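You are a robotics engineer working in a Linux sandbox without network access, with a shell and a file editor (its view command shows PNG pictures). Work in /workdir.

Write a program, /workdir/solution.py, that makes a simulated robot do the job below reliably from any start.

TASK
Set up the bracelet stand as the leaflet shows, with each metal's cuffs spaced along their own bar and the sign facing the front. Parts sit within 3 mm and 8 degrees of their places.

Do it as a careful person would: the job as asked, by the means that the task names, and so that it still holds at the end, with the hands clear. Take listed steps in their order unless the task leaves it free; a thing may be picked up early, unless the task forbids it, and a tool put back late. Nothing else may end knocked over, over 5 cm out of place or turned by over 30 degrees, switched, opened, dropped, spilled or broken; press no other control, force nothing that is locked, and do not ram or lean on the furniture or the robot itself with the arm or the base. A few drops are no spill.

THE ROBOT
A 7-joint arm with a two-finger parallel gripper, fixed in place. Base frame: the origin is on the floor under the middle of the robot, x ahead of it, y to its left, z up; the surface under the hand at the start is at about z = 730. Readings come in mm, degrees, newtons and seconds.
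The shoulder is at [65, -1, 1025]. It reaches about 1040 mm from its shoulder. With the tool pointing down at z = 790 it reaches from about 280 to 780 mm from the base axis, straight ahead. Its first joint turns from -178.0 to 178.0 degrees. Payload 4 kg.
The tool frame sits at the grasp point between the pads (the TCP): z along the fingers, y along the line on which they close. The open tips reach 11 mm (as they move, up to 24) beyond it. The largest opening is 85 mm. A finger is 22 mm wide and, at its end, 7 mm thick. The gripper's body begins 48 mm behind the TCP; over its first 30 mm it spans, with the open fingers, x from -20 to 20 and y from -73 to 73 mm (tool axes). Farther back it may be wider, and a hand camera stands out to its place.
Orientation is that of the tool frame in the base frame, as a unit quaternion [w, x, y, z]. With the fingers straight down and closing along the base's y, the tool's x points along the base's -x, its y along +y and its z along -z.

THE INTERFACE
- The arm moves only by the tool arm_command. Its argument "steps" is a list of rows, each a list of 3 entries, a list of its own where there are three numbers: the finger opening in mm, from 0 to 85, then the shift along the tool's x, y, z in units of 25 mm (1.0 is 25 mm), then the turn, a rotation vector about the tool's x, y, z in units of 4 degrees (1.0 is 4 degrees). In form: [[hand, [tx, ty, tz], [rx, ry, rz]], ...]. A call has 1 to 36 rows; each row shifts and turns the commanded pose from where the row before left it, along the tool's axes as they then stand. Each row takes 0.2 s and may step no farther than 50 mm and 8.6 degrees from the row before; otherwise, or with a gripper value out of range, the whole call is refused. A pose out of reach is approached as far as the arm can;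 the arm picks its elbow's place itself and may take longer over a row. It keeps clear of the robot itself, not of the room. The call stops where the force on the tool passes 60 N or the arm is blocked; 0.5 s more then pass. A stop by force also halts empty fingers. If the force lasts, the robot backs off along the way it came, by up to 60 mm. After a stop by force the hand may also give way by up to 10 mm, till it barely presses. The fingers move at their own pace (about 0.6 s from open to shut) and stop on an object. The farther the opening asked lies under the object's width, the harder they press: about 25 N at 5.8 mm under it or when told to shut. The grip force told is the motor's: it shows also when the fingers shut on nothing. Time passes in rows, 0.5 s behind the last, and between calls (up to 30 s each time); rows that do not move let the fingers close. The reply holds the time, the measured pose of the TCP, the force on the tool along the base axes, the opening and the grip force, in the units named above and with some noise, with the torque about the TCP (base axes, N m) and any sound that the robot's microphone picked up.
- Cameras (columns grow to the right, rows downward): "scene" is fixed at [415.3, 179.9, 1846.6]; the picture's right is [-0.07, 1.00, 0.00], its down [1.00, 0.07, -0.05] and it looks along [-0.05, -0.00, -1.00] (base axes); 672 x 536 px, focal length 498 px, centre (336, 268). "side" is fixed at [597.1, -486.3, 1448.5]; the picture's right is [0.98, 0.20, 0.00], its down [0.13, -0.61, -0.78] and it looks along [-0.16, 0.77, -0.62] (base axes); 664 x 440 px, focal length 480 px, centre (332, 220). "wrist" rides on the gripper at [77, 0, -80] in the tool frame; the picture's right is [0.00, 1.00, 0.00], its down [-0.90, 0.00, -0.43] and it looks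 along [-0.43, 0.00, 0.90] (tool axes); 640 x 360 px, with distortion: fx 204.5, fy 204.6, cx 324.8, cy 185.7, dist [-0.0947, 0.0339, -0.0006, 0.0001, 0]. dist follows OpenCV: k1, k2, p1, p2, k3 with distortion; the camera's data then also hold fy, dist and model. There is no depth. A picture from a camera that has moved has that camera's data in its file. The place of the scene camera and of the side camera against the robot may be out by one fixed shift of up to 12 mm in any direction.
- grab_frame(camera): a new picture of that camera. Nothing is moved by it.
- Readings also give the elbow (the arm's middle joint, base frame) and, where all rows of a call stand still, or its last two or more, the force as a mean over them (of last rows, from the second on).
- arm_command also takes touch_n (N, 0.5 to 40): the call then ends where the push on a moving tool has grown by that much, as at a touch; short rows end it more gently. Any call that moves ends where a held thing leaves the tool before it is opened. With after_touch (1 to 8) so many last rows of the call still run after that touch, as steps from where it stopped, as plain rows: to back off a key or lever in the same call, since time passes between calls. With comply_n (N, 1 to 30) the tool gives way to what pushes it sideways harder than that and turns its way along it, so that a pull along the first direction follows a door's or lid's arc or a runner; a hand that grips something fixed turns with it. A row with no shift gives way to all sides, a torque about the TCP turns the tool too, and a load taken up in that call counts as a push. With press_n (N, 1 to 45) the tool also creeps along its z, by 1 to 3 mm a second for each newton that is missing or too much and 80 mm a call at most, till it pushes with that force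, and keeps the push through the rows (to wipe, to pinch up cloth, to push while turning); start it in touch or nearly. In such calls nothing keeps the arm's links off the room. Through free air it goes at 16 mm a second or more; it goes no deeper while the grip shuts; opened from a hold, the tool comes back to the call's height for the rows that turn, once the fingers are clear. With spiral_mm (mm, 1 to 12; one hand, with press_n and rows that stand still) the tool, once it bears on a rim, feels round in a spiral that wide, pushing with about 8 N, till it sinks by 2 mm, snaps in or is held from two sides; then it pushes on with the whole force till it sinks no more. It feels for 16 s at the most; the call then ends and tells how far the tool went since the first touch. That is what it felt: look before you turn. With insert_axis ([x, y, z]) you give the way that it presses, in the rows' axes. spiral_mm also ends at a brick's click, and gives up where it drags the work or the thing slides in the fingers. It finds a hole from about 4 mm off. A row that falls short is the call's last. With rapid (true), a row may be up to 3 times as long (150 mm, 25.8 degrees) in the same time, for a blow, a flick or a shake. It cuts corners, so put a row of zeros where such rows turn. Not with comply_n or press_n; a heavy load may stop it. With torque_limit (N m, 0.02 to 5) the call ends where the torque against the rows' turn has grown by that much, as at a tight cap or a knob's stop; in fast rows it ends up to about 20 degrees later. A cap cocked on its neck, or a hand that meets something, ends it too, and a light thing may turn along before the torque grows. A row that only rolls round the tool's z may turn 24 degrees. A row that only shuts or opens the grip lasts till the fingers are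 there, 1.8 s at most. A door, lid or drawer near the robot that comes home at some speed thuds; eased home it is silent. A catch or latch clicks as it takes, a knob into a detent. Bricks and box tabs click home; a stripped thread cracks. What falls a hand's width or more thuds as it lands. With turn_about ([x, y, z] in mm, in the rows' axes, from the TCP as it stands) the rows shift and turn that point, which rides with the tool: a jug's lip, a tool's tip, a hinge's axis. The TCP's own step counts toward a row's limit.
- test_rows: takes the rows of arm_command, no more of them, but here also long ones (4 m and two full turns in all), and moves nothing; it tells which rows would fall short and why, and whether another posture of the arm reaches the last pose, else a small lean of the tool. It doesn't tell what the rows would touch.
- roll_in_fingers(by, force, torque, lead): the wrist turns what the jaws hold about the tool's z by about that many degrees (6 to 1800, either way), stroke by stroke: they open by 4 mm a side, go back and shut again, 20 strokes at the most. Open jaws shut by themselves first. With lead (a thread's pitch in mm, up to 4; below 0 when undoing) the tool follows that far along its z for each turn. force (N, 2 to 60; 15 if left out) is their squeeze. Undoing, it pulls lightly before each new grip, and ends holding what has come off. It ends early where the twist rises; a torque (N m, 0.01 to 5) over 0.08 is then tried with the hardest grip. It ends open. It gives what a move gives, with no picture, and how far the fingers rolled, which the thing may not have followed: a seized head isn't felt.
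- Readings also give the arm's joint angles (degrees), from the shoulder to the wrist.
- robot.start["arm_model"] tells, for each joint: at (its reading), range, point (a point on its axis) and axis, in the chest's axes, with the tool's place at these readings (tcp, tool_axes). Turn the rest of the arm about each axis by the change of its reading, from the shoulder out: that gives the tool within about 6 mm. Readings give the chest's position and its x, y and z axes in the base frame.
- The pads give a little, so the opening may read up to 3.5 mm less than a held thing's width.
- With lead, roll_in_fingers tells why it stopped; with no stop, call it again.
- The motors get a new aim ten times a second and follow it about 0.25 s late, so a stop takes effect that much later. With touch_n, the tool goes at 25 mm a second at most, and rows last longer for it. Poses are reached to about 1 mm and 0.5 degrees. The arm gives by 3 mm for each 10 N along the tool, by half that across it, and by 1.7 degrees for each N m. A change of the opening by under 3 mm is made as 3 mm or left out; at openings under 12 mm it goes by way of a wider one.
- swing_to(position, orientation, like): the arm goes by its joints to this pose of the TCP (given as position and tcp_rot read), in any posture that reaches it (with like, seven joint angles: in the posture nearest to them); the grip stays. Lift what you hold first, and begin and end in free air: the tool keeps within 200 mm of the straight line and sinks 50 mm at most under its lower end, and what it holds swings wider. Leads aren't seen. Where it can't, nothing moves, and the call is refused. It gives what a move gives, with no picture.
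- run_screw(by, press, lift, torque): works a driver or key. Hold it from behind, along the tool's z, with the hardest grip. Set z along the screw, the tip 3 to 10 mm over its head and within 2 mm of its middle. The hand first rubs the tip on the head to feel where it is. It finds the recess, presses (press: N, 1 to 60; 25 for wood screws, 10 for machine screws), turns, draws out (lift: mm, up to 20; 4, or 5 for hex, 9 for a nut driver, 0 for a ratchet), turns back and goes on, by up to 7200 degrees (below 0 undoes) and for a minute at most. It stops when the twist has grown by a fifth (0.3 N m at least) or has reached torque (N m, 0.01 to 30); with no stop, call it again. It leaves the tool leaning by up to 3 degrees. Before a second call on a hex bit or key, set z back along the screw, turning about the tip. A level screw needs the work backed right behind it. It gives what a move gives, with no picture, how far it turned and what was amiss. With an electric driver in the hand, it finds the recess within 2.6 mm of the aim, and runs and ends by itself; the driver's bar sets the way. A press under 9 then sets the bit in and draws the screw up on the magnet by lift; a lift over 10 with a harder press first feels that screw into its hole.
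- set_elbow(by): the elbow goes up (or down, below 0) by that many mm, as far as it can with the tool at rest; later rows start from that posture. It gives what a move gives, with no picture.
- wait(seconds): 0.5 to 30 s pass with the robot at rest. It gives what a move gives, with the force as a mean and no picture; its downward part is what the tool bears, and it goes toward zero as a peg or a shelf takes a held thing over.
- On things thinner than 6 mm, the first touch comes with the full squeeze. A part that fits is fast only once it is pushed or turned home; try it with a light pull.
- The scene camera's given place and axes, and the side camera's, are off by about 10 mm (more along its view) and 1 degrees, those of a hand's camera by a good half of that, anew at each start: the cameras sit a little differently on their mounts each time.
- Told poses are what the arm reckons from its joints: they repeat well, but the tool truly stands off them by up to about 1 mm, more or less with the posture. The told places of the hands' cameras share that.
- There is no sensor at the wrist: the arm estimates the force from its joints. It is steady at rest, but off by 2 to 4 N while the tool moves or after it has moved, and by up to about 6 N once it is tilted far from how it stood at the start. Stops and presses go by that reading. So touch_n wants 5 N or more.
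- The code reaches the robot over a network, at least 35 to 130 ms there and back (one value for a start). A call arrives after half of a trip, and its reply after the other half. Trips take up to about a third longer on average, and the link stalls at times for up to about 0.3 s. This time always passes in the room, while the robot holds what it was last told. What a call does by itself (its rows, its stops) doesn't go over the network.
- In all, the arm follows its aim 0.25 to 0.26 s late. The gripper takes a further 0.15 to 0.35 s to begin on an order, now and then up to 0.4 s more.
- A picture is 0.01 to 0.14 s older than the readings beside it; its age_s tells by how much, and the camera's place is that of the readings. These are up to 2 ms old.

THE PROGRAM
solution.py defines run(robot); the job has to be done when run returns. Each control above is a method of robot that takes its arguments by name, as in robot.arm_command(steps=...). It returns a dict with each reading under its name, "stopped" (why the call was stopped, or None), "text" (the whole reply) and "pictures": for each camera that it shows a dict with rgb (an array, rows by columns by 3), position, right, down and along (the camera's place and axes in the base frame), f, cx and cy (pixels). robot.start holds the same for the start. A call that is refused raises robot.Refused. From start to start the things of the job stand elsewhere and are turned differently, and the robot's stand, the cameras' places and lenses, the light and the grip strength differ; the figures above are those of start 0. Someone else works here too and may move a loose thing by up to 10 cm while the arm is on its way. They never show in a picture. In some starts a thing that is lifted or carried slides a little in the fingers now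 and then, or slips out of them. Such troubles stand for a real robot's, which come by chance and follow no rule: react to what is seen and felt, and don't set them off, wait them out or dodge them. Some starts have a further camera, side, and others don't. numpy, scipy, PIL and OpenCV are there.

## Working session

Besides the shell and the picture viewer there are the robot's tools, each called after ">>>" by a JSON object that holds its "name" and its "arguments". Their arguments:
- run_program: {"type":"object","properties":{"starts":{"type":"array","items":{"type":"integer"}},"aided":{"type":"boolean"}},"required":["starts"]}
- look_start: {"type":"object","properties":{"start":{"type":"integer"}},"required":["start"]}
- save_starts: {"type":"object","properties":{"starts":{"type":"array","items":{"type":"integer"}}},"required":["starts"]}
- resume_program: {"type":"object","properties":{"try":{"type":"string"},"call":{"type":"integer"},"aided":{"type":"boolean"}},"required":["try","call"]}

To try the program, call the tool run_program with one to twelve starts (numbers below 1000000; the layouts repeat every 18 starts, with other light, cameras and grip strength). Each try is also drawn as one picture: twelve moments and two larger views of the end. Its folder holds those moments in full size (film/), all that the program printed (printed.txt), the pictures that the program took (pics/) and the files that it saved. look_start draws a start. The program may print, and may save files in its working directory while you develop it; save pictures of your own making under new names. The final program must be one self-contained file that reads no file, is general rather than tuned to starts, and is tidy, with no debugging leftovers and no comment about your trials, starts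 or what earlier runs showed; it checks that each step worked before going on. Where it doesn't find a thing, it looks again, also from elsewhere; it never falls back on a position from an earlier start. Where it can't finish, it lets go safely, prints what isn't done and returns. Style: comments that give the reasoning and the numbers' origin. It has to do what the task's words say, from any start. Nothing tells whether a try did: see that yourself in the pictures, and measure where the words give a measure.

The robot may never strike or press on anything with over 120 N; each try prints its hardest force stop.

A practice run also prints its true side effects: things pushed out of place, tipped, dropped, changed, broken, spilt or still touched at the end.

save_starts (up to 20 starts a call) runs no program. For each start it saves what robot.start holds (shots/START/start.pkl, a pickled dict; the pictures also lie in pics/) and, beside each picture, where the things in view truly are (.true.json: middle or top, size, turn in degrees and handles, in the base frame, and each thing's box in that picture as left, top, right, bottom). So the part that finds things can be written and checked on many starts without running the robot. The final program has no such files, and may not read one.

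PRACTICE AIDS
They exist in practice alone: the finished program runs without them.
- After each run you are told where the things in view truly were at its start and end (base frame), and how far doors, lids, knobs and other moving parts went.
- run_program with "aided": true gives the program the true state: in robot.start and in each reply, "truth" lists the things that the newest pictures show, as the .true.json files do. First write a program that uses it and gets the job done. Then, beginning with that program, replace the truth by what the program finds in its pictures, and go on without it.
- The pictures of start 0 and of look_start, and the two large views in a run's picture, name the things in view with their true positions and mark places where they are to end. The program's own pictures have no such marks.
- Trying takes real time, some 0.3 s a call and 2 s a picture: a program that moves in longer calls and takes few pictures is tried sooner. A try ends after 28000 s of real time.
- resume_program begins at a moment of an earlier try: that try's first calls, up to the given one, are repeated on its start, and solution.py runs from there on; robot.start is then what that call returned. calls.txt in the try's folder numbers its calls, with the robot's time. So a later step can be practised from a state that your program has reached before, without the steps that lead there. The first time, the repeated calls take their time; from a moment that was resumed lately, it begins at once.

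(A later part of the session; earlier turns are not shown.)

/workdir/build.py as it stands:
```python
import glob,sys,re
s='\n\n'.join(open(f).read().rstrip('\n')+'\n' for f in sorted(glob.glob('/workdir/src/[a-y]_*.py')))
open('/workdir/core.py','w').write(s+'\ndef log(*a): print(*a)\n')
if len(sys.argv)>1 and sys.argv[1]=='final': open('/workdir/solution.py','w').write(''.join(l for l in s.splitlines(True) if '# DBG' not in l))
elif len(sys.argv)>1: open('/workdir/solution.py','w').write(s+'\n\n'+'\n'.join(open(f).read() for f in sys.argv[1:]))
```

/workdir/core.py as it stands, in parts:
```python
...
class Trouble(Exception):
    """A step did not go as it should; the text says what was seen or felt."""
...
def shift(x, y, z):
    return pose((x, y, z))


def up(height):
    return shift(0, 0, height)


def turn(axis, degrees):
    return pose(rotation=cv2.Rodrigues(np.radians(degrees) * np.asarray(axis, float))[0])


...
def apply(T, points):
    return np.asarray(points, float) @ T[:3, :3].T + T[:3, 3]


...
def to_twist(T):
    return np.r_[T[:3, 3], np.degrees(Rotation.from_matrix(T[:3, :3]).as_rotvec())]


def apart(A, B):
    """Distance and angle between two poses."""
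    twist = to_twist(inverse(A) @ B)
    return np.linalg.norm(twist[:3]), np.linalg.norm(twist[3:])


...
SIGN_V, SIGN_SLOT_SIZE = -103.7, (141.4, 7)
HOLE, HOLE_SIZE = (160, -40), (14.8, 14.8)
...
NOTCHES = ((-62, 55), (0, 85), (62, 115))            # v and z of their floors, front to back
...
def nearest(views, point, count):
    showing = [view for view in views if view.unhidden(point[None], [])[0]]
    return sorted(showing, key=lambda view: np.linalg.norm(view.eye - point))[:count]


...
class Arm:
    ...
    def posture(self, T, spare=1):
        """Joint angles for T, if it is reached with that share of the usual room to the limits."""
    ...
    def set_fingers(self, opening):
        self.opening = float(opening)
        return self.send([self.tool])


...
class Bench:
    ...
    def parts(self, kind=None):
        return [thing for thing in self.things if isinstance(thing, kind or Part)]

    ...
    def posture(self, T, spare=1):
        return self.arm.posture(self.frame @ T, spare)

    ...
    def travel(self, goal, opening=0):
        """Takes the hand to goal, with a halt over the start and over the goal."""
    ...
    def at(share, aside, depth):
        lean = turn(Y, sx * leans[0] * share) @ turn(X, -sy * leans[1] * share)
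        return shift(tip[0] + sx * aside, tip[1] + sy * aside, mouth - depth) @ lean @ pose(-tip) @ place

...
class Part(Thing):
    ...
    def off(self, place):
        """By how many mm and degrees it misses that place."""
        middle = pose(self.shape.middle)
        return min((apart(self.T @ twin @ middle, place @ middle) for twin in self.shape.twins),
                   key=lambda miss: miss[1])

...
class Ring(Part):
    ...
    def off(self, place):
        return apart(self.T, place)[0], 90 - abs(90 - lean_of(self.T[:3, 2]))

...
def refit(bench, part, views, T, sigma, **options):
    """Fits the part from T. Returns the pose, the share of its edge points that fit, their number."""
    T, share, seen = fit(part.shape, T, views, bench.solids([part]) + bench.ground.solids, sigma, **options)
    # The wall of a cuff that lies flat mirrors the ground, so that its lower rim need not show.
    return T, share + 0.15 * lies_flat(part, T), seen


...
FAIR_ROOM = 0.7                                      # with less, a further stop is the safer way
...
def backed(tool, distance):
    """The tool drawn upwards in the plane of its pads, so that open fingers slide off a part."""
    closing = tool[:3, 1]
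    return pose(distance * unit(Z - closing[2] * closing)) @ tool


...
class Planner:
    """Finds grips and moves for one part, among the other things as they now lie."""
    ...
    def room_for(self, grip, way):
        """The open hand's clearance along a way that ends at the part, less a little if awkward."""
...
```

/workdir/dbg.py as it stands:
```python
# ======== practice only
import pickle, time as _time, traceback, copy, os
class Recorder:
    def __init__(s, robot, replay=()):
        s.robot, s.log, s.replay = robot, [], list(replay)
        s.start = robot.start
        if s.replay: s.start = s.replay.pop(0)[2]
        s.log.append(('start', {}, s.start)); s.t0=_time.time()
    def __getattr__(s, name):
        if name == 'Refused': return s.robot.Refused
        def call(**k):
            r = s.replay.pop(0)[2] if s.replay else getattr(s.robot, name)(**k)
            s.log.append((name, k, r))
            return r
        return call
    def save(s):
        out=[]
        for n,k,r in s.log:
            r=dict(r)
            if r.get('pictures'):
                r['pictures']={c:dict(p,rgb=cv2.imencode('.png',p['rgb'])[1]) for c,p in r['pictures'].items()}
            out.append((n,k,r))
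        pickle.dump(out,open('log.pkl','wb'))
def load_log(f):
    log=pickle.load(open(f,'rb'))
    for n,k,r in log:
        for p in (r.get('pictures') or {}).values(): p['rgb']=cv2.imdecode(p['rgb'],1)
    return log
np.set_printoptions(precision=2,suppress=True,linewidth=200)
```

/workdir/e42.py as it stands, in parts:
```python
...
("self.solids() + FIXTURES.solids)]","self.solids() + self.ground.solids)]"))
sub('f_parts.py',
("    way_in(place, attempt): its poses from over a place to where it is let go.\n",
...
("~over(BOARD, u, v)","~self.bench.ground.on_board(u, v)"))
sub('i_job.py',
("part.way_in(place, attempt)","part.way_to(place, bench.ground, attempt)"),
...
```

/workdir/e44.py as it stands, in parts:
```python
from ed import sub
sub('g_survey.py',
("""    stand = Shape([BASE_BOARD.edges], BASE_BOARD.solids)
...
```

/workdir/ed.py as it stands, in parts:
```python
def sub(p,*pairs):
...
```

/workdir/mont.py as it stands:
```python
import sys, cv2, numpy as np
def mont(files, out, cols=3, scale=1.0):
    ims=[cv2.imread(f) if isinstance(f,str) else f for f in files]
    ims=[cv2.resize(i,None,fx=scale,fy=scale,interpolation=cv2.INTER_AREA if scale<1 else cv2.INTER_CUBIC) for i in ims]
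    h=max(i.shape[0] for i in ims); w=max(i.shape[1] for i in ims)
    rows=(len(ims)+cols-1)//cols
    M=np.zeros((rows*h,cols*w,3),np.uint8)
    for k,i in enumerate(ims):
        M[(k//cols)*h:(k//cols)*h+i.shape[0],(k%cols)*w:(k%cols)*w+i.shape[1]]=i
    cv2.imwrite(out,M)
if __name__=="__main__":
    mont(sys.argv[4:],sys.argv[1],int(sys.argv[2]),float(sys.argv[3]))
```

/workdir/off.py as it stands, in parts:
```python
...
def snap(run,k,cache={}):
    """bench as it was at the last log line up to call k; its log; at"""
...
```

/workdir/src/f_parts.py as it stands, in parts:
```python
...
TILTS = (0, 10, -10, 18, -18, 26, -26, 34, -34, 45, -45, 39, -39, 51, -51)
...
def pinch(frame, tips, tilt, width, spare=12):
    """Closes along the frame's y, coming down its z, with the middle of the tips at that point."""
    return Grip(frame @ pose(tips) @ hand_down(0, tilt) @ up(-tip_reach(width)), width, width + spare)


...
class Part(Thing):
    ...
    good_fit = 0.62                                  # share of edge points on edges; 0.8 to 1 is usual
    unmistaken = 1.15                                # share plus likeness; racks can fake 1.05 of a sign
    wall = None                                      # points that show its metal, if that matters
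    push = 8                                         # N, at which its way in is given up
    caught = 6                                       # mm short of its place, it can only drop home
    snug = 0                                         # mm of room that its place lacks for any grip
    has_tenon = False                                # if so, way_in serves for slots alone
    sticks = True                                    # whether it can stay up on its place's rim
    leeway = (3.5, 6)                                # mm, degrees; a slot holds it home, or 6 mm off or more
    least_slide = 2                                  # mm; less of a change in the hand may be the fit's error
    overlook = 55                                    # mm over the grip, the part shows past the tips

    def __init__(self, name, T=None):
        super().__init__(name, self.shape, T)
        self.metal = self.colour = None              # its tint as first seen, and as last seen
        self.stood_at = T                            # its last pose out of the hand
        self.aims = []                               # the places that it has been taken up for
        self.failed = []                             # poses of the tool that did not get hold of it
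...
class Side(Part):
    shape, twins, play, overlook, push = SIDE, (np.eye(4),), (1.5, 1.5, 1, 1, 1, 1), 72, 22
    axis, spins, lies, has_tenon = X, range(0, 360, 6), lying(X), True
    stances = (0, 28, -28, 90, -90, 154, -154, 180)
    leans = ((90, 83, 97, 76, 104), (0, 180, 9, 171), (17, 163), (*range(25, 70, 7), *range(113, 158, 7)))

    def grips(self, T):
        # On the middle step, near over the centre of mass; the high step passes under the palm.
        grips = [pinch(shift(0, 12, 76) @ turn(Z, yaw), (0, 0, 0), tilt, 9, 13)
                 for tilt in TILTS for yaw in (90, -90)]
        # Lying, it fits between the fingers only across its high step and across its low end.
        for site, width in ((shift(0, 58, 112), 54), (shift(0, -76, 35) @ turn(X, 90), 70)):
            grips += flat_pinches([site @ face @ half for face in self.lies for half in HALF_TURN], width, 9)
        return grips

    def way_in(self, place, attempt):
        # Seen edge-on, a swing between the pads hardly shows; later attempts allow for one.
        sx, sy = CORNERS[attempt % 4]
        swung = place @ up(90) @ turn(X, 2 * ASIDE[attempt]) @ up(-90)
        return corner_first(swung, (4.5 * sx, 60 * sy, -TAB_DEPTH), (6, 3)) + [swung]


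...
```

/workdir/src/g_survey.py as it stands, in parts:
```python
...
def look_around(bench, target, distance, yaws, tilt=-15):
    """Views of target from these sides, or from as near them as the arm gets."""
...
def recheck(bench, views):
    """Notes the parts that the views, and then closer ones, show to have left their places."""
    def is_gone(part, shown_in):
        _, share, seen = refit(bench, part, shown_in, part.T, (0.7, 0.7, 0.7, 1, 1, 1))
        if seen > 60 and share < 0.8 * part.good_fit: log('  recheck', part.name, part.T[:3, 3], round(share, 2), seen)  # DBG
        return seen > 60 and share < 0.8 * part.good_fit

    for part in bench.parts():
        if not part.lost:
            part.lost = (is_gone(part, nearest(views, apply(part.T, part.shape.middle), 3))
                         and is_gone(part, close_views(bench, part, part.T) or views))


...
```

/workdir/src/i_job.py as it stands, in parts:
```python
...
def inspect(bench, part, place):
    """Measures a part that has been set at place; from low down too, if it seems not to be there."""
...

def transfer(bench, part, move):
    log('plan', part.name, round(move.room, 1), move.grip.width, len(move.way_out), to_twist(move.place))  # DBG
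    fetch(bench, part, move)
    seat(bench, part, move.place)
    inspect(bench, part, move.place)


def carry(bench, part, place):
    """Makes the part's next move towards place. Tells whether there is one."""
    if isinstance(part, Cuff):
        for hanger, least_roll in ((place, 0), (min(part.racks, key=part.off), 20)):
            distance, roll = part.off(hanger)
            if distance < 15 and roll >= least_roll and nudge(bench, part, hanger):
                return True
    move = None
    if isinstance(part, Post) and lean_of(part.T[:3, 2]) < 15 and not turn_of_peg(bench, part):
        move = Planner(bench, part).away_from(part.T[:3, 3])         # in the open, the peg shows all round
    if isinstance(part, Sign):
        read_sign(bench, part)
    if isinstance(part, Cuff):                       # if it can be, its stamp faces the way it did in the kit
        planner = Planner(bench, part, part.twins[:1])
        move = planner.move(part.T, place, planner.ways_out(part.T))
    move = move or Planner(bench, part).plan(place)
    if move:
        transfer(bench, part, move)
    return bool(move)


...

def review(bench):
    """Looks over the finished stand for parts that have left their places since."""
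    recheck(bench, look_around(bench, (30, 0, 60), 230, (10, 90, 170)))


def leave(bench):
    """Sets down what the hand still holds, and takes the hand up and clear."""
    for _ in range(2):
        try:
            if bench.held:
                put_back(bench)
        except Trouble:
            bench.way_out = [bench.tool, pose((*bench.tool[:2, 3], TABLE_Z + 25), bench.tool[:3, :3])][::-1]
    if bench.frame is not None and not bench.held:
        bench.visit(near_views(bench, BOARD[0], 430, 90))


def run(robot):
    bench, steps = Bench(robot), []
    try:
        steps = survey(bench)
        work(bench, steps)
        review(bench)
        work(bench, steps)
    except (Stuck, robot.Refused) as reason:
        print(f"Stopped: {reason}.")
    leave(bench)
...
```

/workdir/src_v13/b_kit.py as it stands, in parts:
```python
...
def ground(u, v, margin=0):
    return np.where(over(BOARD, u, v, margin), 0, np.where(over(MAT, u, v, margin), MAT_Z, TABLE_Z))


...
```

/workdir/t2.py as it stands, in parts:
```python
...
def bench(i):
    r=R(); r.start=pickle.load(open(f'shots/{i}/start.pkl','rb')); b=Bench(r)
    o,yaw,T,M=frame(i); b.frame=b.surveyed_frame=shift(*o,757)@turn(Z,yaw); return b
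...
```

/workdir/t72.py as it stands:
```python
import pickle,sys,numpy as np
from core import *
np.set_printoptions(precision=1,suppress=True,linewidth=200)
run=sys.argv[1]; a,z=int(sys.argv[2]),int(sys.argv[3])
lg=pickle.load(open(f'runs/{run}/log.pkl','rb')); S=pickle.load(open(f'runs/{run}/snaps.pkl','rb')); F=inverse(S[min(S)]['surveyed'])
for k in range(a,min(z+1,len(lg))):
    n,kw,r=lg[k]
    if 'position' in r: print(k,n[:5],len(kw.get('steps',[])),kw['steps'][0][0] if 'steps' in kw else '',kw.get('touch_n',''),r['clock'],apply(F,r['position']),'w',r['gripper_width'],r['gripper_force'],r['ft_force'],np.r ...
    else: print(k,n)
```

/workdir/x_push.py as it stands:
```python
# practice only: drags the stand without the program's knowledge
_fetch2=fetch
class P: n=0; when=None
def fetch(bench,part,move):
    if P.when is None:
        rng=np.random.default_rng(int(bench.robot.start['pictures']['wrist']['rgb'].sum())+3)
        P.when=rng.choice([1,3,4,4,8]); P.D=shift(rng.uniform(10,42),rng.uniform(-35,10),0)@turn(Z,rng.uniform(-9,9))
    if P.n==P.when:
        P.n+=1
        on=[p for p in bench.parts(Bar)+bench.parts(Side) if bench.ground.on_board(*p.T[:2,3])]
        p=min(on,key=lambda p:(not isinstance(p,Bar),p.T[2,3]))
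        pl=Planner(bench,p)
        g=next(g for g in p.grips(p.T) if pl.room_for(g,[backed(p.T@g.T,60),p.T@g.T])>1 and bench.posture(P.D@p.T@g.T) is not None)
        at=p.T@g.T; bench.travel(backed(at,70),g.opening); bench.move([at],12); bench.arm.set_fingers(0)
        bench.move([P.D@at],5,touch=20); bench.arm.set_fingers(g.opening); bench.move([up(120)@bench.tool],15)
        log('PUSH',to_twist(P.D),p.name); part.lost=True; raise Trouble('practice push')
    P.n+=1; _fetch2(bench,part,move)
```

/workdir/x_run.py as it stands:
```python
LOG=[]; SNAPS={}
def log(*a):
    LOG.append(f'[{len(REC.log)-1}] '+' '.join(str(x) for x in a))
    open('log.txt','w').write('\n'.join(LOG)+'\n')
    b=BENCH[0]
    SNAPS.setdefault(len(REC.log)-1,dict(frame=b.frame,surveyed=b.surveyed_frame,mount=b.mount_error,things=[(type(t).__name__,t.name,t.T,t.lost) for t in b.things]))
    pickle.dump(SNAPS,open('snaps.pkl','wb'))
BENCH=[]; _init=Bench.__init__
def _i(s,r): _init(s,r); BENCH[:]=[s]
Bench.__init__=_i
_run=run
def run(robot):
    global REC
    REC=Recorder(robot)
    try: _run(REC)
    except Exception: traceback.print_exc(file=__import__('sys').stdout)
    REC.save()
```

```bash
cd /workdir && grep -n "TROUBLE\|stock\|  board" runs/054_start168/log.txt runs/054_start171/log.txt | cut -c1-230; grep -B7 "TROUBLE the copper" runs/054_start168/log.txt | cut -c1-170; K=$(grep "TROUBLE the copper" runs/054_start168/log.txt | sed 's/\[\([0-9]*\)\].*/\1/'); python3 t72.py 054_start168 $((K-7)) $((K+1)); grep -h "slipped out" runs/0{27,28,29,31,32,37,39,41,46,54}_*/log.txt | sed 's/.*TROUBLE the//' | sort | cut -c1-90
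```

```text
runs/054_start168/log.txt:30:[119] TROUBLE the bar slipped out of the fingers [-168.33  110.45  186.79] 266.7
runs/054_start168/log.txt:31:[131]   board [(-0.0, -0.5, 0.0, 0.7), (-0.0, -0.5, 0.0, 0.7), (-29.0, -0.5, -0.0, 0.42), (28.5, -0.5, 0.0, 0.41), (-54.6, -0.5, -0.1, 0.36)] 1292
runs/054_start168/log.txt:32:[131]   stock 0.8 [-0.14 -0.01 -0.14 -0.07 -0.1  -0.04] [0. 0. 0. 0. 0. 0.]
runs/054_start168/log.txt:151:[509] TROUBLE the copper cuff slipped out of the fingers [165.7  -44.63 161.66] 962.5
runs/054_start168/log.txt:152:[521]   board [(0.1, -0.4, 0.0, 0.79), (0.1, -0.4, 0.0, 0.79), (30.7, -0.5, -0.0, 0.43), (95.3, -9.5, -8.1, 0.14), (0.1, 21.6, 0.1, 0.25)] 1353
runs/054_start168/log.txt:153:[521]   stock 0.88 [-0.13 -0.23 -0.1   0.07  0.05  0.05] [0. 0. 0. 0. 0. 0.]
runs/054_start171/log.txt:126:[410] TROUBLE the copper cuff slipped out of the fingers [334.61   4.66  91.41] 792.6
runs/054_start171/log.txt:127:[422]   board [(0.1, -0.4, 0.0, 0.74), (0.1, -0.4, 0.0, 0.74), (99.1, -0.5, -0.1, 0.26), (0.1, 20.2, 0.3, 0.34), (0.0, 58.1, 0.1, 0.26)] 896
runs/054_start171/log.txt:128:[422]   stock 0.9 [-0.17 -0.   -0.17  0.   -0.03  0.04] [0. 0. 0. 0. 0. 0.]
[485]   gauge brass cuff [54.45 -0.17 76.83] [ 0.   -0.32  0.37] 0.76 4 roll -1 lead 10
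[497]   gauge brass cuff [54.37 -0.03 76.9 ] [-0.   -0.22  0.46] 0.75 8 roll 0 lead 18
[497] plan copper cuff 4.8 13 1 [-55.  -62.   45.8   0.    0.    0. ]
[501] copper cuff at [287.64 -70.05  16.96  -0.02  -1.27   0.47] moved [ 0.88 -0.04 -0.03 -0.01 -0.48  0.62] 1.0
[503]   down False [ 0.35  0.14 -0.05  0.03 -0.14  0.05] [1.1, -0.3, -1.4] [-66.3, 37.9, -8.8, 108.3, 11.1, 33.5, 50.6]
[505]   in hand [ 0.01 -0.61  0.09  0.21  0.62 -0.65] 0.84 50 12.7
[507]   in hand [ 0.01 -0.54  0.16  0.21  0.76 -0.61] 0.84 50 12.7
[509] TROUBLE the copper cuff slipped out of the fingers [165.7  -44.63 161.66] 962.5
502 arm_c 5 25.0 8 954.4 [286.9 -96.5  41.5] w 24.7 0.0 [-0.3, -1.3, -1.4] [-66  37  -9 108  11  35  51]  []
503 arm_c 2 25.0 8 955.4 [287.6 -96.   33.2] w 24.7 0.0 [1.1, -0.3, -1.4] [-66  38  -9 108  11  34  51]  []
504 arm_c 1 0.0  956.3 [287.7 -95.9  33.2] w 12.7 43.7 [1.0, 0.0, -1.6] [-66  38  -9 108  11  34  51]  []
505 grab_frame
506 arm_c 6 0.0 7 959.4 [286.9 -96.5  95.9] w 12.7 43.5 [-1.6, 0.7, -2.5] [-68  31 -11 106   9  43  52]  []
507 grab_frame
508 arm_c 4 0.0  960.9 [286.8 -96.7 154.5] w 12.7 43.9 [-1.1, 0.4, -0.3] [-68  26 -12 101   7  53  54]  []
509 arm_c 15 0.0  962.5 [165.5 -45.  161.5] w 0.0 35.1 [-1.2, -0.3, -1.3] [-55  18 -14 112   6  49  38] stopped in row 6: the held thing left the tool; the commanded pose is  ['heard: thud']
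510 arm_c 16 85.0  966.3 [248.1 -16.8 189.7] w 85.2 0.1 [-1.3, 1.1, 0.6] [-53  36   7  78 -14  84 -27]  ['heard: thud, thud']
 aluminium cuff slipped out of the fingers [334.68 -95.61  83.05] 453.8
 aluminium cuff slipped out of the fingers [334.82 -95.59  87.72] 586.3
 aluminium cuff slipped out of the fingers [334.96 -74.38  92.37] 667.2
 aluminium cuff slipped out of the fingers [382.01  -6.97 208.08] 763.2
 aluminium cuff slipped out of the fingers [383.15   4.95  86.29] 510.1
 bar slipped out of the fingers [ 25.7   63.78 182.65] 348.8
 bar slipped out of the fingers [-168.33  110.45  186.79] 266.7
 bar slipped out of the fingers [-220.66   84.45  187.24] 429.4
 bar slipped out of the fingers [-222.46   85.11  149.43] 304.1
 bar slipped out of the fingers [-275.31  136.14   63.27] 432.5
 bar slipped out of the fingers [-277.35   85.45  171.59] 351.6
 bar slipped out of the fingers [-278.96   84.6   158.89] 335.1
 brass cuff slipped out of the fingers [-211.44  111.22   46.32] 1852.0
 brass cuff slipped out of the fingers [-249.15  136.48   72.18] 2326.7
 brass cuff slipped out of the fingers [-336.19  258.08   70.02] 1386.5
 brass cuff slipped out of the fingers [199.29  22.05 190.87] 627.6
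 brass cuff slipped out of the fingers [287.45   4.45  73.74] 579.4
 brass ring slipped out of the fingers [ -8.56 155.44 144.35] 986.8
 copper cuff slipped out of the fingers [-231.95  226.93   76.86] 1417.4
 copper cuff slipped out of the fingers [163.25   8.71 192.38] 1136.4
 copper cuff slipped out of the fingers [165.7  -44.63 161.66] 962.5
 copper cuff slipped out of the fingers [334.61   4.66  91.41] 792.6
 post slipped out of the fingers [ 12.38 161.78  90.61] 730.6
 side slipped out of the fingers [-251.12   91.98  161.01] 156.3
 side slipped out of the fingers [-328.97   78.33  135.  ] 191.5
 side slipped out of the fingers [-329.13   77.6   157.75] 163.0
 side slipped out of the fingers [-376.62   82.34  131.37] 203.4
 side slipped out of the fingers [-376.73   82.15  130.53] 201.7
 sign slipped out of the fingers [  27.53 -105.82  147.09] 3329.2
 sign slipped out of the fingers [-209.28 -101.88   66.78] 1066.1
 sign slipped out of the fingers [-209.46 -102.91   73.31] 1269.7
 sign slipped out of the fingers [-210.2  -101.91   96.23] 3186.2grep: runs/032_*/log.txt: No such file or directory
```

```bash
cd /workdir && python3 build.py dbg.py x_push.py x_run.py
```

```text
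(no output)
```

>>> {"name": "run_program", "arguments": {"starts": [1,5,6,9]}}

```text
start 1: the program ran to its end; ended at 1364 s after 753 calls; force stops 0; side effects: none; picture: runs/055_start1/film.png
truly, at the start (base frame, mm): stepped side middle [252.0, 583.0, 811.0], turned -45.0 degrees; stepped side middle [286.0, 549.0, 811.0], turned -45.0 degrees; velvet bar middle [316.0, 506.0, 751.0], turned 45.0 degrees; velvet bar middle [355.0, 467.0, 751.0], turned 45.0 degrees; velvet bar middle [394.0, 428.0, 751.0], turned 45.0 degrees; copper cuff middle [728.0, 52.0, 776.0], turned -45.0 degrees; copper cuff middle [623.0, 15.0, 776.0], turned -45.0 degrees; copper cuff middle [832.0, 88.0, 776.0], turned -45.0 degrees; brass cuff middle [691.0, -53.0, 776.0], turned -45.0 degrees; brass cuff middle [694.0, 86.0, 776.0], turned -45.0 degrees; brass cuff middle [798.0, 122.0, 776.0], turned -45.0 degrees; aluminium cuff middle [764.0, 156.0, 776.0], turned -45.0 degrees; aluminium cuff middle [762.0, 18.0, 776.0], turned -45.0 degrees; aluminium cuff middle [657.0, -19.0, 776.0], turned -45.0 degrees; shop sign middle [230.0, 363.0, 760.0], turned -45.0 degrees; ring post middle [375.0, 148.0, 767.0], turned -104.0 degrees
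truly, at the end (base frame, mm): stepped side middle [399.0, 337.0, 816.0], turned -45.0 degrees; stepped side middle [540.0, 195.0, 816.0], turned -45.0 degrees; velvet bar middle [513.0, 310.0, 878.0], turned -45.0 degrees; velvet bar middle [470.0, 266.0, 848.0], turned -45.0 degrees; velvet bar middle [425.0, 222.0, 818.0], turned -45.0 degrees; copper cuff middle [425.0, 221.0, 805.0], turned -45.0 degrees; copper cuff middle [385.0, 262.0, 805.0], turned -44.0 degrees; copper cuff middle [463.0, 183.0, 805.0], turned -45.0 degrees; brass cuff middle [430.0, 305.0, 835.0], turned -44.0 degrees; brass cuff middle [469.0, 266.0, 835.0], turned -45.0 degrees; brass cuff middle [507.0, 227.0, 835.0], turned -44.0 degrees; aluminium cuff middle [551.0, 271.0, 865.0], turned -44.0 degrees; aluminium cuff middle [513.0, 310.0, 865.0], turned -45.0 degrees; aluminium cuff middle [473.0, 350.0, 865.0], turned -45.0 degrees; shop sign middle [395.0, 193.0, 765.0], turned -45.0 degrees; ring post middle [554.0, 124.0, 782.0], turned 135.0 degrees
Trouble: practice push.
The stand is set up.

start 5: the program ran to its end; ended at 1186 s after 633 calls; force stops 0; side effects: none; picture: runs/055_start5/film.png
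truly, at the start (base frame, mm): stepped side middle [491.0, 184.0, 811.0], turned -90.0 degrees; stepped side middle [491.0, 136.0, 811.0], turned -90.0 degrees; velvet bar middle [481.0, 84.0, 751.0], turned 0.0 degrees; velvet bar middle [481.0, 29.0, 751.0], turned 0.0 degrees; velvet bar middle [481.0, -26.0, 751.0], turned 0.0 degrees; copper cuff middle [451.0, -528.0, 776.0], turned -90.0 degrees; copper cuff middle [351.0, -480.0, 776.0], turned -90.0 degrees; copper cuff middle [551.0, -576.0, 776.0], turned -90.0 degrees; brass cuff middle [351.0, -576.0, 776.0], turned -90.0 degrees; brass cuff middle [451.0, -480.0, 776.0], turned -90.0 degrees; brass cuff middle [551.0, -528.0, 776.0], turned -90.0 degrees; aluminium cuff middle [551.0, -480.0, 776.0], turned -90.0 degrees; aluminium cuff middle [451.0, -576.0, 776.0], turned -90.0 degrees; aluminium cuff middle [351.0, -528.0, 776.0], turned -90.0 degrees; shop sign middle [319.0, 44.0, 760.0], turned -90.0 degrees; ring post middle [590.0, -177.0, 776.0], turned -14.0 degrees
truly, at the end (base frame, mm): stepped side middle [408.0, -98.0, 816.0], turned -91.0 degrees; stepped side middle [404.0, -299.0, 816.0], turned -91.0 degrees; velvet bar middle [468.0, -199.0, 878.0], turned -91.0 degrees; velvet bar middle [406.0, -198.0, 848.0], turned -91.0 degrees; velvet bar middle [344.0, -199.0, 818.0], turned -91.0 degrees; copper cuff middle [344.0, -197.0, 805.0], turned -91.0 degrees; copper cuff middle [345.0, -143.0, 805.0], turned -91.0 degrees; copper cuff middle [343.0, -253.0, 805.0], turned -91.0 degrees; brass cuff middle [407.0, -144.0, 835.0], turned -91.0 degrees; brass cuff middle [406.0, -198.0, 835.0], turned -90.0 degrees; brass cuff middle [405.0, -254.0, 835.0], turned -90.0 degrees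; aluminium cuff middle [467.0, -254.0, 865.0], turned -90.0 degrees; aluminium cuff middle [468.0, -199.0, 865.0], turned -90.0 degrees; aluminium cuff middle [469.0, -145.0, 865.0], turned -91.0 degrees; shop sign middle [302.0, -197.0, 765.0], turned -91.0 degrees; ring post middle [364.0, -358.0, 782.0], turned 179.0 degrees
Trouble: practice push.
The stand is set up.

start 6: the program ran to its end; ended at 1285 s after 667 calls; force stops 0; side effects: none; picture: runs/055_start6/film.png
truly, at the start (base frame, mm): stepped side middle [441.0, 284.0, 811.0], turned -90.0 degrees; stepped side middle [441.0, 236.0, 811.0], turned -90.0 degrees; velvet bar middle [431.0, 184.0, 751.0], turned 0.0 degrees; velvet bar middle [431.0, 129.0, 751.0], turned 0.0 degrees; velvet bar middle [431.0, 74.0, 751.0], turned 0.0 degrees; copper cuff middle [401.0, -428.0, 776.0], turned -90.0 degrees; copper cuff middle [301.0, -380.0, 776.0], turned -90.0 degrees; copper cuff middle [501.0, -476.0, 776.0], turned -90.0 degrees; brass cuff middle [301.0, -476.0, 776.0], turned -90.0 degrees; brass cuff middle [401.0, -380.0, 776.0], turned -90.0 degrees; brass cuff middle [501.0, -428.0, 776.0], turned -90.0 degrees; aluminium cuff middle [501.0, -380.0, 776.0], turned -90.0 degrees; aluminium cuff middle [401.0, -476.0, 776.0], turned -90.0 degrees; aluminium cuff middle [301.0, -428.0, 776.0], turned -90.0 degrees; shop sign middle [269.0, 144.0, 760.0], turned -90.0 degrees; ring post middle [532.0, -329.0, 776.0], turned 55.0 degrees
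truly, at the end (base frame, mm): stepped side middle [372.0, -2.0, 816.0], turned -88.0 degrees; stepped side middle [380.0, -203.0, 816.0], turned -88.0 degrees; velvet bar middle [438.0, -100.0, 878.0], turned -88.0 degrees; velvet bar middle [376.0, -102.0, 848.0], turned -88.0 degrees; velvet bar middle [314.0, -105.0, 818.0], turned -88.0 degrees; copper cuff middle [314.0, -105.0, 805.0], turned -87.0 degrees; copper cuff middle [312.0, -50.0, 805.0], turned -88.0 degrees; copper cuff middle [316.0, -159.0, 805.0], turned -85.0 degrees; brass cuff middle [374.0, -48.0, 835.0], turned -87.0 degrees; brass cuff middle [376.0, -102.0, 835.0], turned -87.0 degrees; brass cuff middle [378.0, -157.0, 835.0], turned -88.0 degrees; aluminium cuff middle [441.0, -155.0, 865.0], turned -88.0 degrees; aluminium cuff middle [438.0, -100.0, 865.0], turned -88.0 degrees; aluminium cuff middle [436.0, -45.0, 865.0], turned -87.0 degrees; shop sign middle [272.0, -107.0, 765.0], turned -88.0 degrees; ring post middle [342.0, -264.0, 782.0], turned -88.0 degrees
Trouble: practice push.
The stand is set up.

start 9: the program ran to its end; ended at 1269 s after 680 calls; force stops 0; side effects: none; picture: runs/055_start9/film.png
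truly, at the start (base frame, mm): stepped side middle [217.0, 619.0, 811.0], turned -45.0 degrees; stepped side middle [251.0, 585.0, 811.0], turned -45.0 degrees; velvet bar middle [281.0, 541.0, 751.0], turned 45.0 degrees; velvet bar middle [320.0, 502.0, 751.0], turned 45.0 degrees; velvet bar middle [359.0, 463.0, 751.0], turned 45.0 degrees; copper cuff middle [692.0, 87.0, 776.0], turned -45.0 degrees; copper cuff middle [588.0, 50.0, 776.0], turned -45.0 degrees; copper cuff middle [797.0, 124.0, 776.0], turned -45.0 degrees; brass cuff middle [655.0, -18.0, 776.0], turned -45.0 degrees; brass cuff middle [658.0, 121.0, 776.0], turned -45.0 degrees; brass cuff middle [763.0, 158.0, 776.0], turned -45.0 degrees; aluminium cuff middle [729.0, 192.0, 776.0], turned -45.0 degrees; aluminium cuff middle [726.0, 53.0, 776.0], turned -45.0 degrees; aluminium cuff middle [622.0, 16.0, 776.0], turned -45.0 degrees; shop sign middle [194.0, 398.0, 760.0], turned -45.0 degrees; ring post middle [510.0, 560.0, 767.0], turned 20.0 degrees
truly, at the end (base frame, mm): stepped side middle [364.0, 348.0, 816.0], turned -45.0 degrees; stepped side middle [507.0, 205.0, 816.0], turned -45.0 degrees; velvet bar middle [481.0, 319.0, 878.0], turned -45.0 degrees; velvet bar middle [435.0, 277.0, 848.0], turned -45.0 degrees; velvet bar middle [393.0, 231.0, 818.0], turned -45.0 degrees; copper cuff middle [393.0, 232.0, 805.0], turned -44.0 degrees; copper cuff middle [353.0, 271.0, 805.0], turned -44.0 degrees; copper cuff middle [432.0, 193.0, 805.0], turned -45.0 degrees; brass cuff middle [397.0, 315.0, 835.0], turned -43.0 degrees; brass cuff middle [436.0, 276.0, 835.0], turned -44.0 degrees; brass cuff middle [475.0, 237.0, 835.0], turned -44.0 degrees; aluminium cuff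 middle [520.0, 281.0, 865.0], turned -44.0 degrees; aluminium cuff middle [480.0, 320.0, 865.0], turned -43.0 degrees; aluminium cuff middle [441.0, 359.0, 865.0], turned -45.0 degrees; shop sign middle [363.0, 202.0, 765.0], turned -45.0 degrees; ring post middle [521.0, 135.0, 782.0], turned 136.0 degrees
Trouble: practice push.
The stand is set up.
```

```bash
cd /workdir; for r in runs/055_*; do echo $r; grep "PUSH\|TROUBLE\|stock\|  board\|nudge" $r/log.txt | cut -c1-200; done
```

```text
runs/055_start1
[163] PUSH [10.1  -6.6   0.    0.    0.   -7.56] bar
[163] TROUBLE practice push [ 29.1  -68.8  199.43] 323.5
[176]   board [(0.6, -0.7, -0.2, 0.72), (0.6, -0.7, -0.2, 0.72), (-29.4, -0.7, -0.3, 0.42), (30.9, -0.8, -0.3, 0.42), (-52.0, -0.7, -0.2, 0.36)] 792
[176]   stock 0.85 [ 0.21 -0.91 -0.32 -0.01 -0.08 -0.  ] [0. 0. 0. 0. 0. 0.]
[287] plan nudge aluminium cuff 4.3 13 [  0.   62.  105.8   0.   -0.    0. ]
[420] plan nudge brass cuff 4.2 13 [ 0.   0.  75.8  0.  -0.  -0. ]
[588] plan nudge copper cuff 4.9 13 [ 55.  -62.   45.8  -0.   -0.   -0. ]
runs/055_start5
[131] PUSH [ 14.1  -24.5    0.     0.     0.    -1.76] bar
[131] TROUBLE practice push [ 36.94 -84.5  200.01] 280.9
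[143]   board [(5.5, -1.1, -0.9, 0.47), (5.3, -15.5, -0.8, 0.81), (-23.7, -15.1, -0.8, 0.4), (5.7, 11.3, -0.7, 0.38), (-86.2, -14.3, -0.8, 0.28)] 1054
[152]   board [(5.2, -15.3, -0.8, 0.63), (5.2, -15.3, -0.8, 0.63), (31.6, -15.7, -0.8, 0.3), (-29.0, -14.8, -0.8, 0.27), (-68.0, -14.2, -0.8, 0.23)] 1218
[152]   stock 0.87 [-0.05  0.26 -0.16 -0.13 -0.04 -0.03] [  5.19 -15.3    0.     0.    -0.    -0.78]
[462] plan nudge copper cuff 4.7 13 [  4.34 -77.3   45.8    0.    -0.    -0.78]
runs/055_start6
[138] PUSH [18.28  6.4   0.    0.    0.    2.36] bar
[138] TROUBLE practice push [ 43.12 -53.4  199.01] 298.8
[151]   board [(9.1, 4.4, 2.2, 0.82), (9.1, 4.4, 2.2, 0.82), (-17.9, 3.4, 2.1, 0.44), (36.2, 5.4, 2.2, 0.4), (-47.5, 2.2, 2.1, 0.31)] 1011
[162]   board [(9.4, 4.3, 2.2, 0.74), (9.4, 4.3, 2.2, 0.75), (36.3, 5.3, 2.1, 0.42), (-21.0, 3.2, 2.1, 0.4), (8.3, 33.5, 2.2, 0.25)] 1227
[162]   stock 0.87 [ 0.04  0.43 -0.09 -0.08 -0.09 -0.01] [ 9.43  4.34  0.   -0.   -0.    2.17]
runs/055_start9
[175] PUSH [ 32.11 -19.55   0.     0.     0.    -0.88] bar
[175] TROUBLE practice push [ 55.12 -81.41 199.95] 344.3
[185]   board [(1.6, -4.0, 0.5, 0.21), (20.0, -17.8, 0.2, 0.71), (-10.4, -17.9, 0.2, 0.46), (51.3, -17.8, 0.2, 0.4), (-31.0, -14.8, 9.5, 0.15)] 791
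[194]   board [(20.1, -17.8, 0.2, 0.64), (20.1, -17.8, 0.2, 0.64), (20.3, 16.6, -0.2, 0.29), (51.7, -17.7, 0.2, 0.37), (-80.5, -17.9, 0.1, 0.26)] 1077
[194]   stock 0.85 [-0.09  0.03 -0.04 -0.08 -0.08 -0.01] [ 20.12 -17.81   0.    -0.    -0.     0.16]
[225]   board [(20.3, -17.7, 0.1, 0.59), (20.3, -17.7, 0.1, 0.59), (20.2, 26.5, 0.3, 0.26), (-9.7, -17.7, 0.1, 0.43), (47.8, -17.6, 0.1, 0.34)] 1521
[225]   stock 0.74 [ 0.15  0.01 -0.15  0.03 -0.01 -0.01] [ 20.12 -17.81   0.    -0.    -0.     0.16]
```

```bash
cd /workdir && sed -n '/PUSH/,/plan bar/p' runs/055_start9/log.txt | cut -c1-170 | grep -v "  board"; cat > t94.py <<'E'
from off import *
import core,collections
core.log=lambda *a:None
R=collections.defaultdict(list); O=collections.defaultdict(list)
places=dict(Side=[shift(u,0,0) for u in (100,-100)],Bar=[shift(0,v,f+6) for v,f in NOTCHES],Post=[shift(*HOLE,0)],Sign=[shift(0,SIGN_V,-12)])
for run in sorted(glob.glob('runs/04[16]_start*')):
    run=run[5:]; b,lg,at=snap(run,10**6)
    ks=[k for k,(n,a,r) in enumerate(lg) if n=='grab_frame'][-3:]; views=[at(k) for k in ks]
    for p in b.parts():
        m=p.shape.middle; T,share,seen=refit(b,p,nearest(views,apply(p.T,m),3),p.T,(.7,.7,.7,1,1,1))
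        R[type(p).__name__].append((np.linalg.norm(apply(T,m)-apply(p.T,m)),share,seen))
        if type(p).__name__ in places: O[type(p).__name__].append(min(p.off(q) for q in places[type(p).__name__]))
for k,a in R.items(): a=np.array(a); print(k,np.percentile(a[:,0],[50,90,99,100]),a[:,1:].min(0), np.percentile(np.array(O[k]),[50,90,100],axis=0).T.tolist() if k in O else '')
E
OMP_NUM_THREADS=1 python3 t94.py
```

```text
[175] PUSH [ 32.11 -19.55   0.     0.     0.    -0.88] bar
[175] TROUBLE practice push [ 55.12 -81.41 199.95] 344.3
[194]   stock 0.85 [-0.09  0.03 -0.04 -0.08 -0.08 -0.01] [ 20.12 -17.81   0.    -0.    -0.     0.16]
[194]   still at bar [(-277.0, 60.0, -6.0, 0.58)]
[202]   confirm bar [-277.09   59.89   -6.21   68.87  -68.81  -69.53] 0.94 0.54 3 -0.2
[202]   recheck side [-79.67 -17.31   1.17] 0.43 893
[214]   recheck side [-79.67 -17.31   1.17] 0.38 683
[225]   stock 0.74 [ 0.15  0.01 -0.15  0.03 -0.01 -0.01] [ 20.12 -17.81   0.    -0.    -0.     0.16]
[225]   still at side [(-82.0, -17.0, 60.0, 0.41), (-74.0, -3.0, 84.0, 0.14)]
[236]   confirm side [-79.93 -17.14   1.38   0.12  -2.35   0.14] 0.86 0.49 3 -8.4
[236] plan bar 4.7 24 1 [ 19.95  44.19 121.    -0.    -0.     0.16]
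Side [0.68 1.25 1.63 1.65] [  0.65 488.  ] [[1.2237974915765848, 1.5106090325829216, 1.5928434481250853], [0.15599985290478982, 0.23901106461559796, 0.2922561027166237]]
Bar [0.46 0.86 1.11 1.24] [  0.74 309.  ] [[0.779057044434465, 1.1929437917245402, 1.5425071814870024], [0.2794300915624726, 0.4777154676947504, 0.6558007989684623]]
Cuff [0.46 0.73 1.05 1.35] [  0.58 171.  ] 
Sign [0.6  0.84 1.07 1.09] [  0.33 267.  ] [[7.873762801719495, 8.886681847175598, 10.644389486771223], [0.31503306033136763, 0.48791368338756125, 0.6494728579875196]]
Post [0.54 0.86 0.9  0.91] [  0.7 101. ] [[0.642634547240612, 0.7996335064996708, 0.8373160901970663], [0.12541468564087135, 0.1819282981793804, 0.31377567237438253]]
Ring [0.5  0.82 1.07 1.11] [0.18 3.  ] 
```

```bash
cd /workdir && cat > e45.py <<'E'
from ed import sub
sub('g_survey.py',
("""        _, share, seen = refit(bench, part, shown_in, part.T, (0.7, 0.7, 0.7, 1, 1, 1))
        if seen > 60 and share < 0.8 * part.good_fit: log('  recheck', part.name, part.T[:3, 3], round(share, 2), seen)  # DBG
        return seen > 60 and share < 0.8 * part.good_fit
""","""        T, share, seen = refit(bench, part, shown_in, part.T, (0.7, 0.7, 0.7, 1, 1, 1))
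        if seen > 60 and (share < 0.8 * part.good_fit or part.off(T)[0] > 2.2): log('  recheck', part.name, part.T[:3, 3], round(share, 2), seen, part.off(T))  # DBG
        return seen > 60 and (share < 0.8 * part.good_fit or part.off(T)[0] > 2.2)   # fits differ by up to 1.7
"""))
sub('f_parts.py',
("    leeway = (3.5, 6)                                # mm, degrees; a slot holds it home, or 6 mm off or more\n",
 "    leeway = (3, 6)                                  # mm, degrees; a slot holds it home, or 6 mm off or more\n"),
("    stances = (0, 28, -28, 90, -90, 154, -154, 180)\n",
 "    stances = (0, 28, -28, 90, -90, 154, -154, 180)\n    leeway = (2.5, 6)                                # it can lean in its slot\n"))
sub('i_job.py',
("def transfer(bench, part, move):",'''def review(bench):
    """Looks over the stand for parts that have left their places."""
    recheck(bench, look_around(bench, apply(bench.ground.board, (30, 0, 60)), 230, (10, 90, 170)))


def square_up(bench, side, place):
    """Pinches a side upright, in front of its top notch: its slot lets it lean by 4 degrees, and after
    a knock the bars can hold it so. Tells whether the hand had room for that."""
    planner = Planner(bench, side)
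    for tilt, yaw in itertools.product(TILTS[:5], (90, -90)):
        grip = pinch(shift(0, 35, 118) @ turn(Z, yaw), (0, 0, 0), tilt, 9, 24)
        above, at = (backed(place @ grip.T, by) for by in (side.overlook, 0))
        if planner.room_for(grip, [above, at]) > FAIR_ROOM:
            log('plan square', tilt, yaw)  # DBG
            bench.travel(above, grip.opening)
            if not bench.move([at], 8, touch=8):
                bench.arm.set_fingers(0)
                bench.arm.set_fingers(grip.opening)
            bench.move([above], 15)
            inspect(bench, side, place)
            review(bench)
            return True
    return False


def transfer(bench, part, move):'''),
("""    move = None
    if isinstance(part, Post)""","""    if isinstance(part, Side) and apart(part.T, place)[0] < 3 and square_up(bench, part, place):
        return True
    move = None
    if isinstance(part, Post)"""),
(('def review(bench):\n    """Looks over the finished',"def leave("),""))
E
python3 e45.py && cat > x_push.py <<'E'
# practice only: drags the stand by a side without the program's knowledge
_fetch2=fetch
class P: n=0; when=None
def fetch(bench,part,move):
    if P.when is None:
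        rng=np.random.default_rng(int(bench.robot.start['pictures']['wrist']['rgb'].sum())+3)
        P.when=rng.choice([4,4,8]); P.D=shift(rng.uniform(25,42),rng.uniform(-35,0),0)@turn(Z,rng.uniform(-10,10)); P.s=rng.choice([-1,1])
    if P.n==P.when:
        P.n+=1
        p=max(bench.parts(Side),key=lambda p:P.s*p.T[0,3]); pl=Planner(bench,p)
        g=next(g for g in [pinch(shift(0,35,112)@turn(Z,y),(0,0,0),t,9,14) for t in TILTS[:5] for y in (90,-90)] if pl.room_for(g,[backed(p.T@g.T,60),p.T@g.T])>0.5 and bench.posture(P.D@p.T@g.T) is not None)
        at=p.T@g.T; bench.travel(backed(at,70),g.opening); bench.move([at],12); bench.arm.set_fingers(0)
        bench.move([P.D@at],5,touch=20); bench.arm.set_fingers(g.opening); bench.move([up(120)@bench.tool],15)
        log('PUSH',to_twist(P.D),p.name); part.lost=True; raise Trouble('practice push')
    P.n+=1; _fetch2(bench,part,move)
E
python3 build.py dbg.py x_push.py x_run.py; awk 'length>110 && !/# DBG/ {print FILENAME": "FNR}' src/*.py; cat > t95.py <<'E'
from off import *
for run in sorted(glob.glob('runs/04[16]_start*')):
    b,lg,at=snap(run[5:],10**6); out=[]
    for side in b.parts(Side):
        pl=Planner(b,side); place=shift(100*np.sign(side.T[0,3]),0,0)
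        out.append([round(float(pl.room_for(g,[backed(place@g.T,72),place@g.T])),1) for g in [pinch(shift(0,35,118)@turn(Z,y),(0,0,0),t,9,24) for t in TILTS[:3] for y in (90,-90)]])
    print(run,out)
E
python3 t95.py
```

```text
src/g_survey.py: 243
runs/041_start141 [[3.9, 3.5, 4.4, 2.9, 3.4, 4.0], [3.6, -inf, 4.1, -inf, 3.0, -inf]]
runs/041_start142 [[3.6, 3.1, 4.1, 2.5, 3.1, 3.6], [4.1, -inf, 4.6, -inf, 3.5, -inf]]
runs/041_start143 [[4.5, 4.0, 4.8, 3.4, 3.9, 4.4], [4.9, -inf, 4.9, -inf, 4.3, -inf]]
runs/041_start144 [[3.0, -inf, 3.5, -inf, 2.5, 3.0], [4.2, -inf, 4.7, -inf, 3.6, -inf]]
runs/041_start145 [[3.4, 2.9, 3.8, -inf, 2.8, 3.3], [4.1, -inf, 4.6, -inf, 3.5, -inf]]
runs/041_start146 [[4.8, -inf, 4.9, -inf, 4.3, 4.3], [4.0, -inf, 4.5, -inf, 3.5, -inf]]
runs/041_start147 [[3.1, -inf, 3.5, -inf, 2.5, 3.0], [3.2, -inf, 3.6, -inf, 2.6, -inf]]
runs/041_start148 [[4.1, -inf, 4.6, -inf, 3.5, -inf], [4.6, -inf, 4.9, -inf, 4.1, -inf]]
runs/041_start149 [[4.0, 3.5, 4.4, 2.9, 3.4, 4.0], [4.2, -inf, 4.6, -inf, 3.6, -inf]]
runs/046_start150 [[4.4, 4.0, 4.8, 3.4, 3.9, 4.4], [5.0, -inf, 4.9, -inf, 4.6, -inf]]
runs/046_start151 [[3.0, 2.4, 3.5, -inf, 2.4, 3.0], [3.7, -inf, 4.2, -inf, 3.2, -inf]]
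runs/046_start152 [[3.9, 3.4, 4.3, 2.8, 3.3, 3.9], [4.4, -inf, 4.9, -inf, 3.8, -inf]]
runs/046_start153 [[3.9, -inf, 4.4, -inf, 3.3, -inf], [4.0, -inf, 4.5, -inf, 3.4, -inf]]
runs/046_start154 [[3.8, 3.3, 4.2, 2.6, 3.2, 3.8], [4.3, -inf, 4.8, -inf, 3.7, -inf]]
runs/046_start155 [[4.0, 3.6, 4.4, 3.0, 3.4, 4.1], [4.5, -inf, 4.9, -inf, 3.9, 4.3]]
runs/046_start156 [[3.6, 3.1, 4.0, 2.5, 3.0, 3.6], [4.4, -inf, 4.9, -inf, 3.9, -inf]]
runs/046_start157 [[4.1, -inf, 4.5, -inf, 3.5, -inf], [4.5, -inf, 4.9, -inf, 3.9, -inf]]
runs/046_start158 [[4.8, -inf, 4.9, -inf, 4.3, -inf], [4.8, -inf, 4.9, -inf, 4.3, 4.3]]
runs/046_start159 [[3.3, 2.8, 3.8, 2.2, 2.8, 3.4], [3.7, -inf, 4.2, -inf, 3.1, -inf]]
```

```bash
cd /workdir && cat > e46.py <<'E'
from ed import sub
sub('g_survey.py',
("part.off(T)[0] > 2.2)   # fits differ by up to 1.7\n","part.off(T)[0] > 2.2)\n"),
('''    """Notes the parts that the views, and then closer ones, show to have left their places."""''',
'''    """Notes the parts that the views, and then closer ones, show to have left their places. Two fits
    of a part that has stayed put differ by up to 1.7 mm."""'''))
sub('i_job.py',
("""    if isinstance(part, Side) and apart(part.T, place)[0] < 3 and square_up(bench, part, place):
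""","""    in_its_slot = isinstance(part, Side) and np.all(np.less(apart(part.T, place), (3, 6)))
    if in_its_slot and square_up(bench, part, place):
"""))
E
python3 e46.py; python3 build.py dbg.py x_push.py x_run.py; awk 'length>110 && !/# DBG/ {print FILENAME": "FNR}' src/*.py
```

```text
(no output)
```

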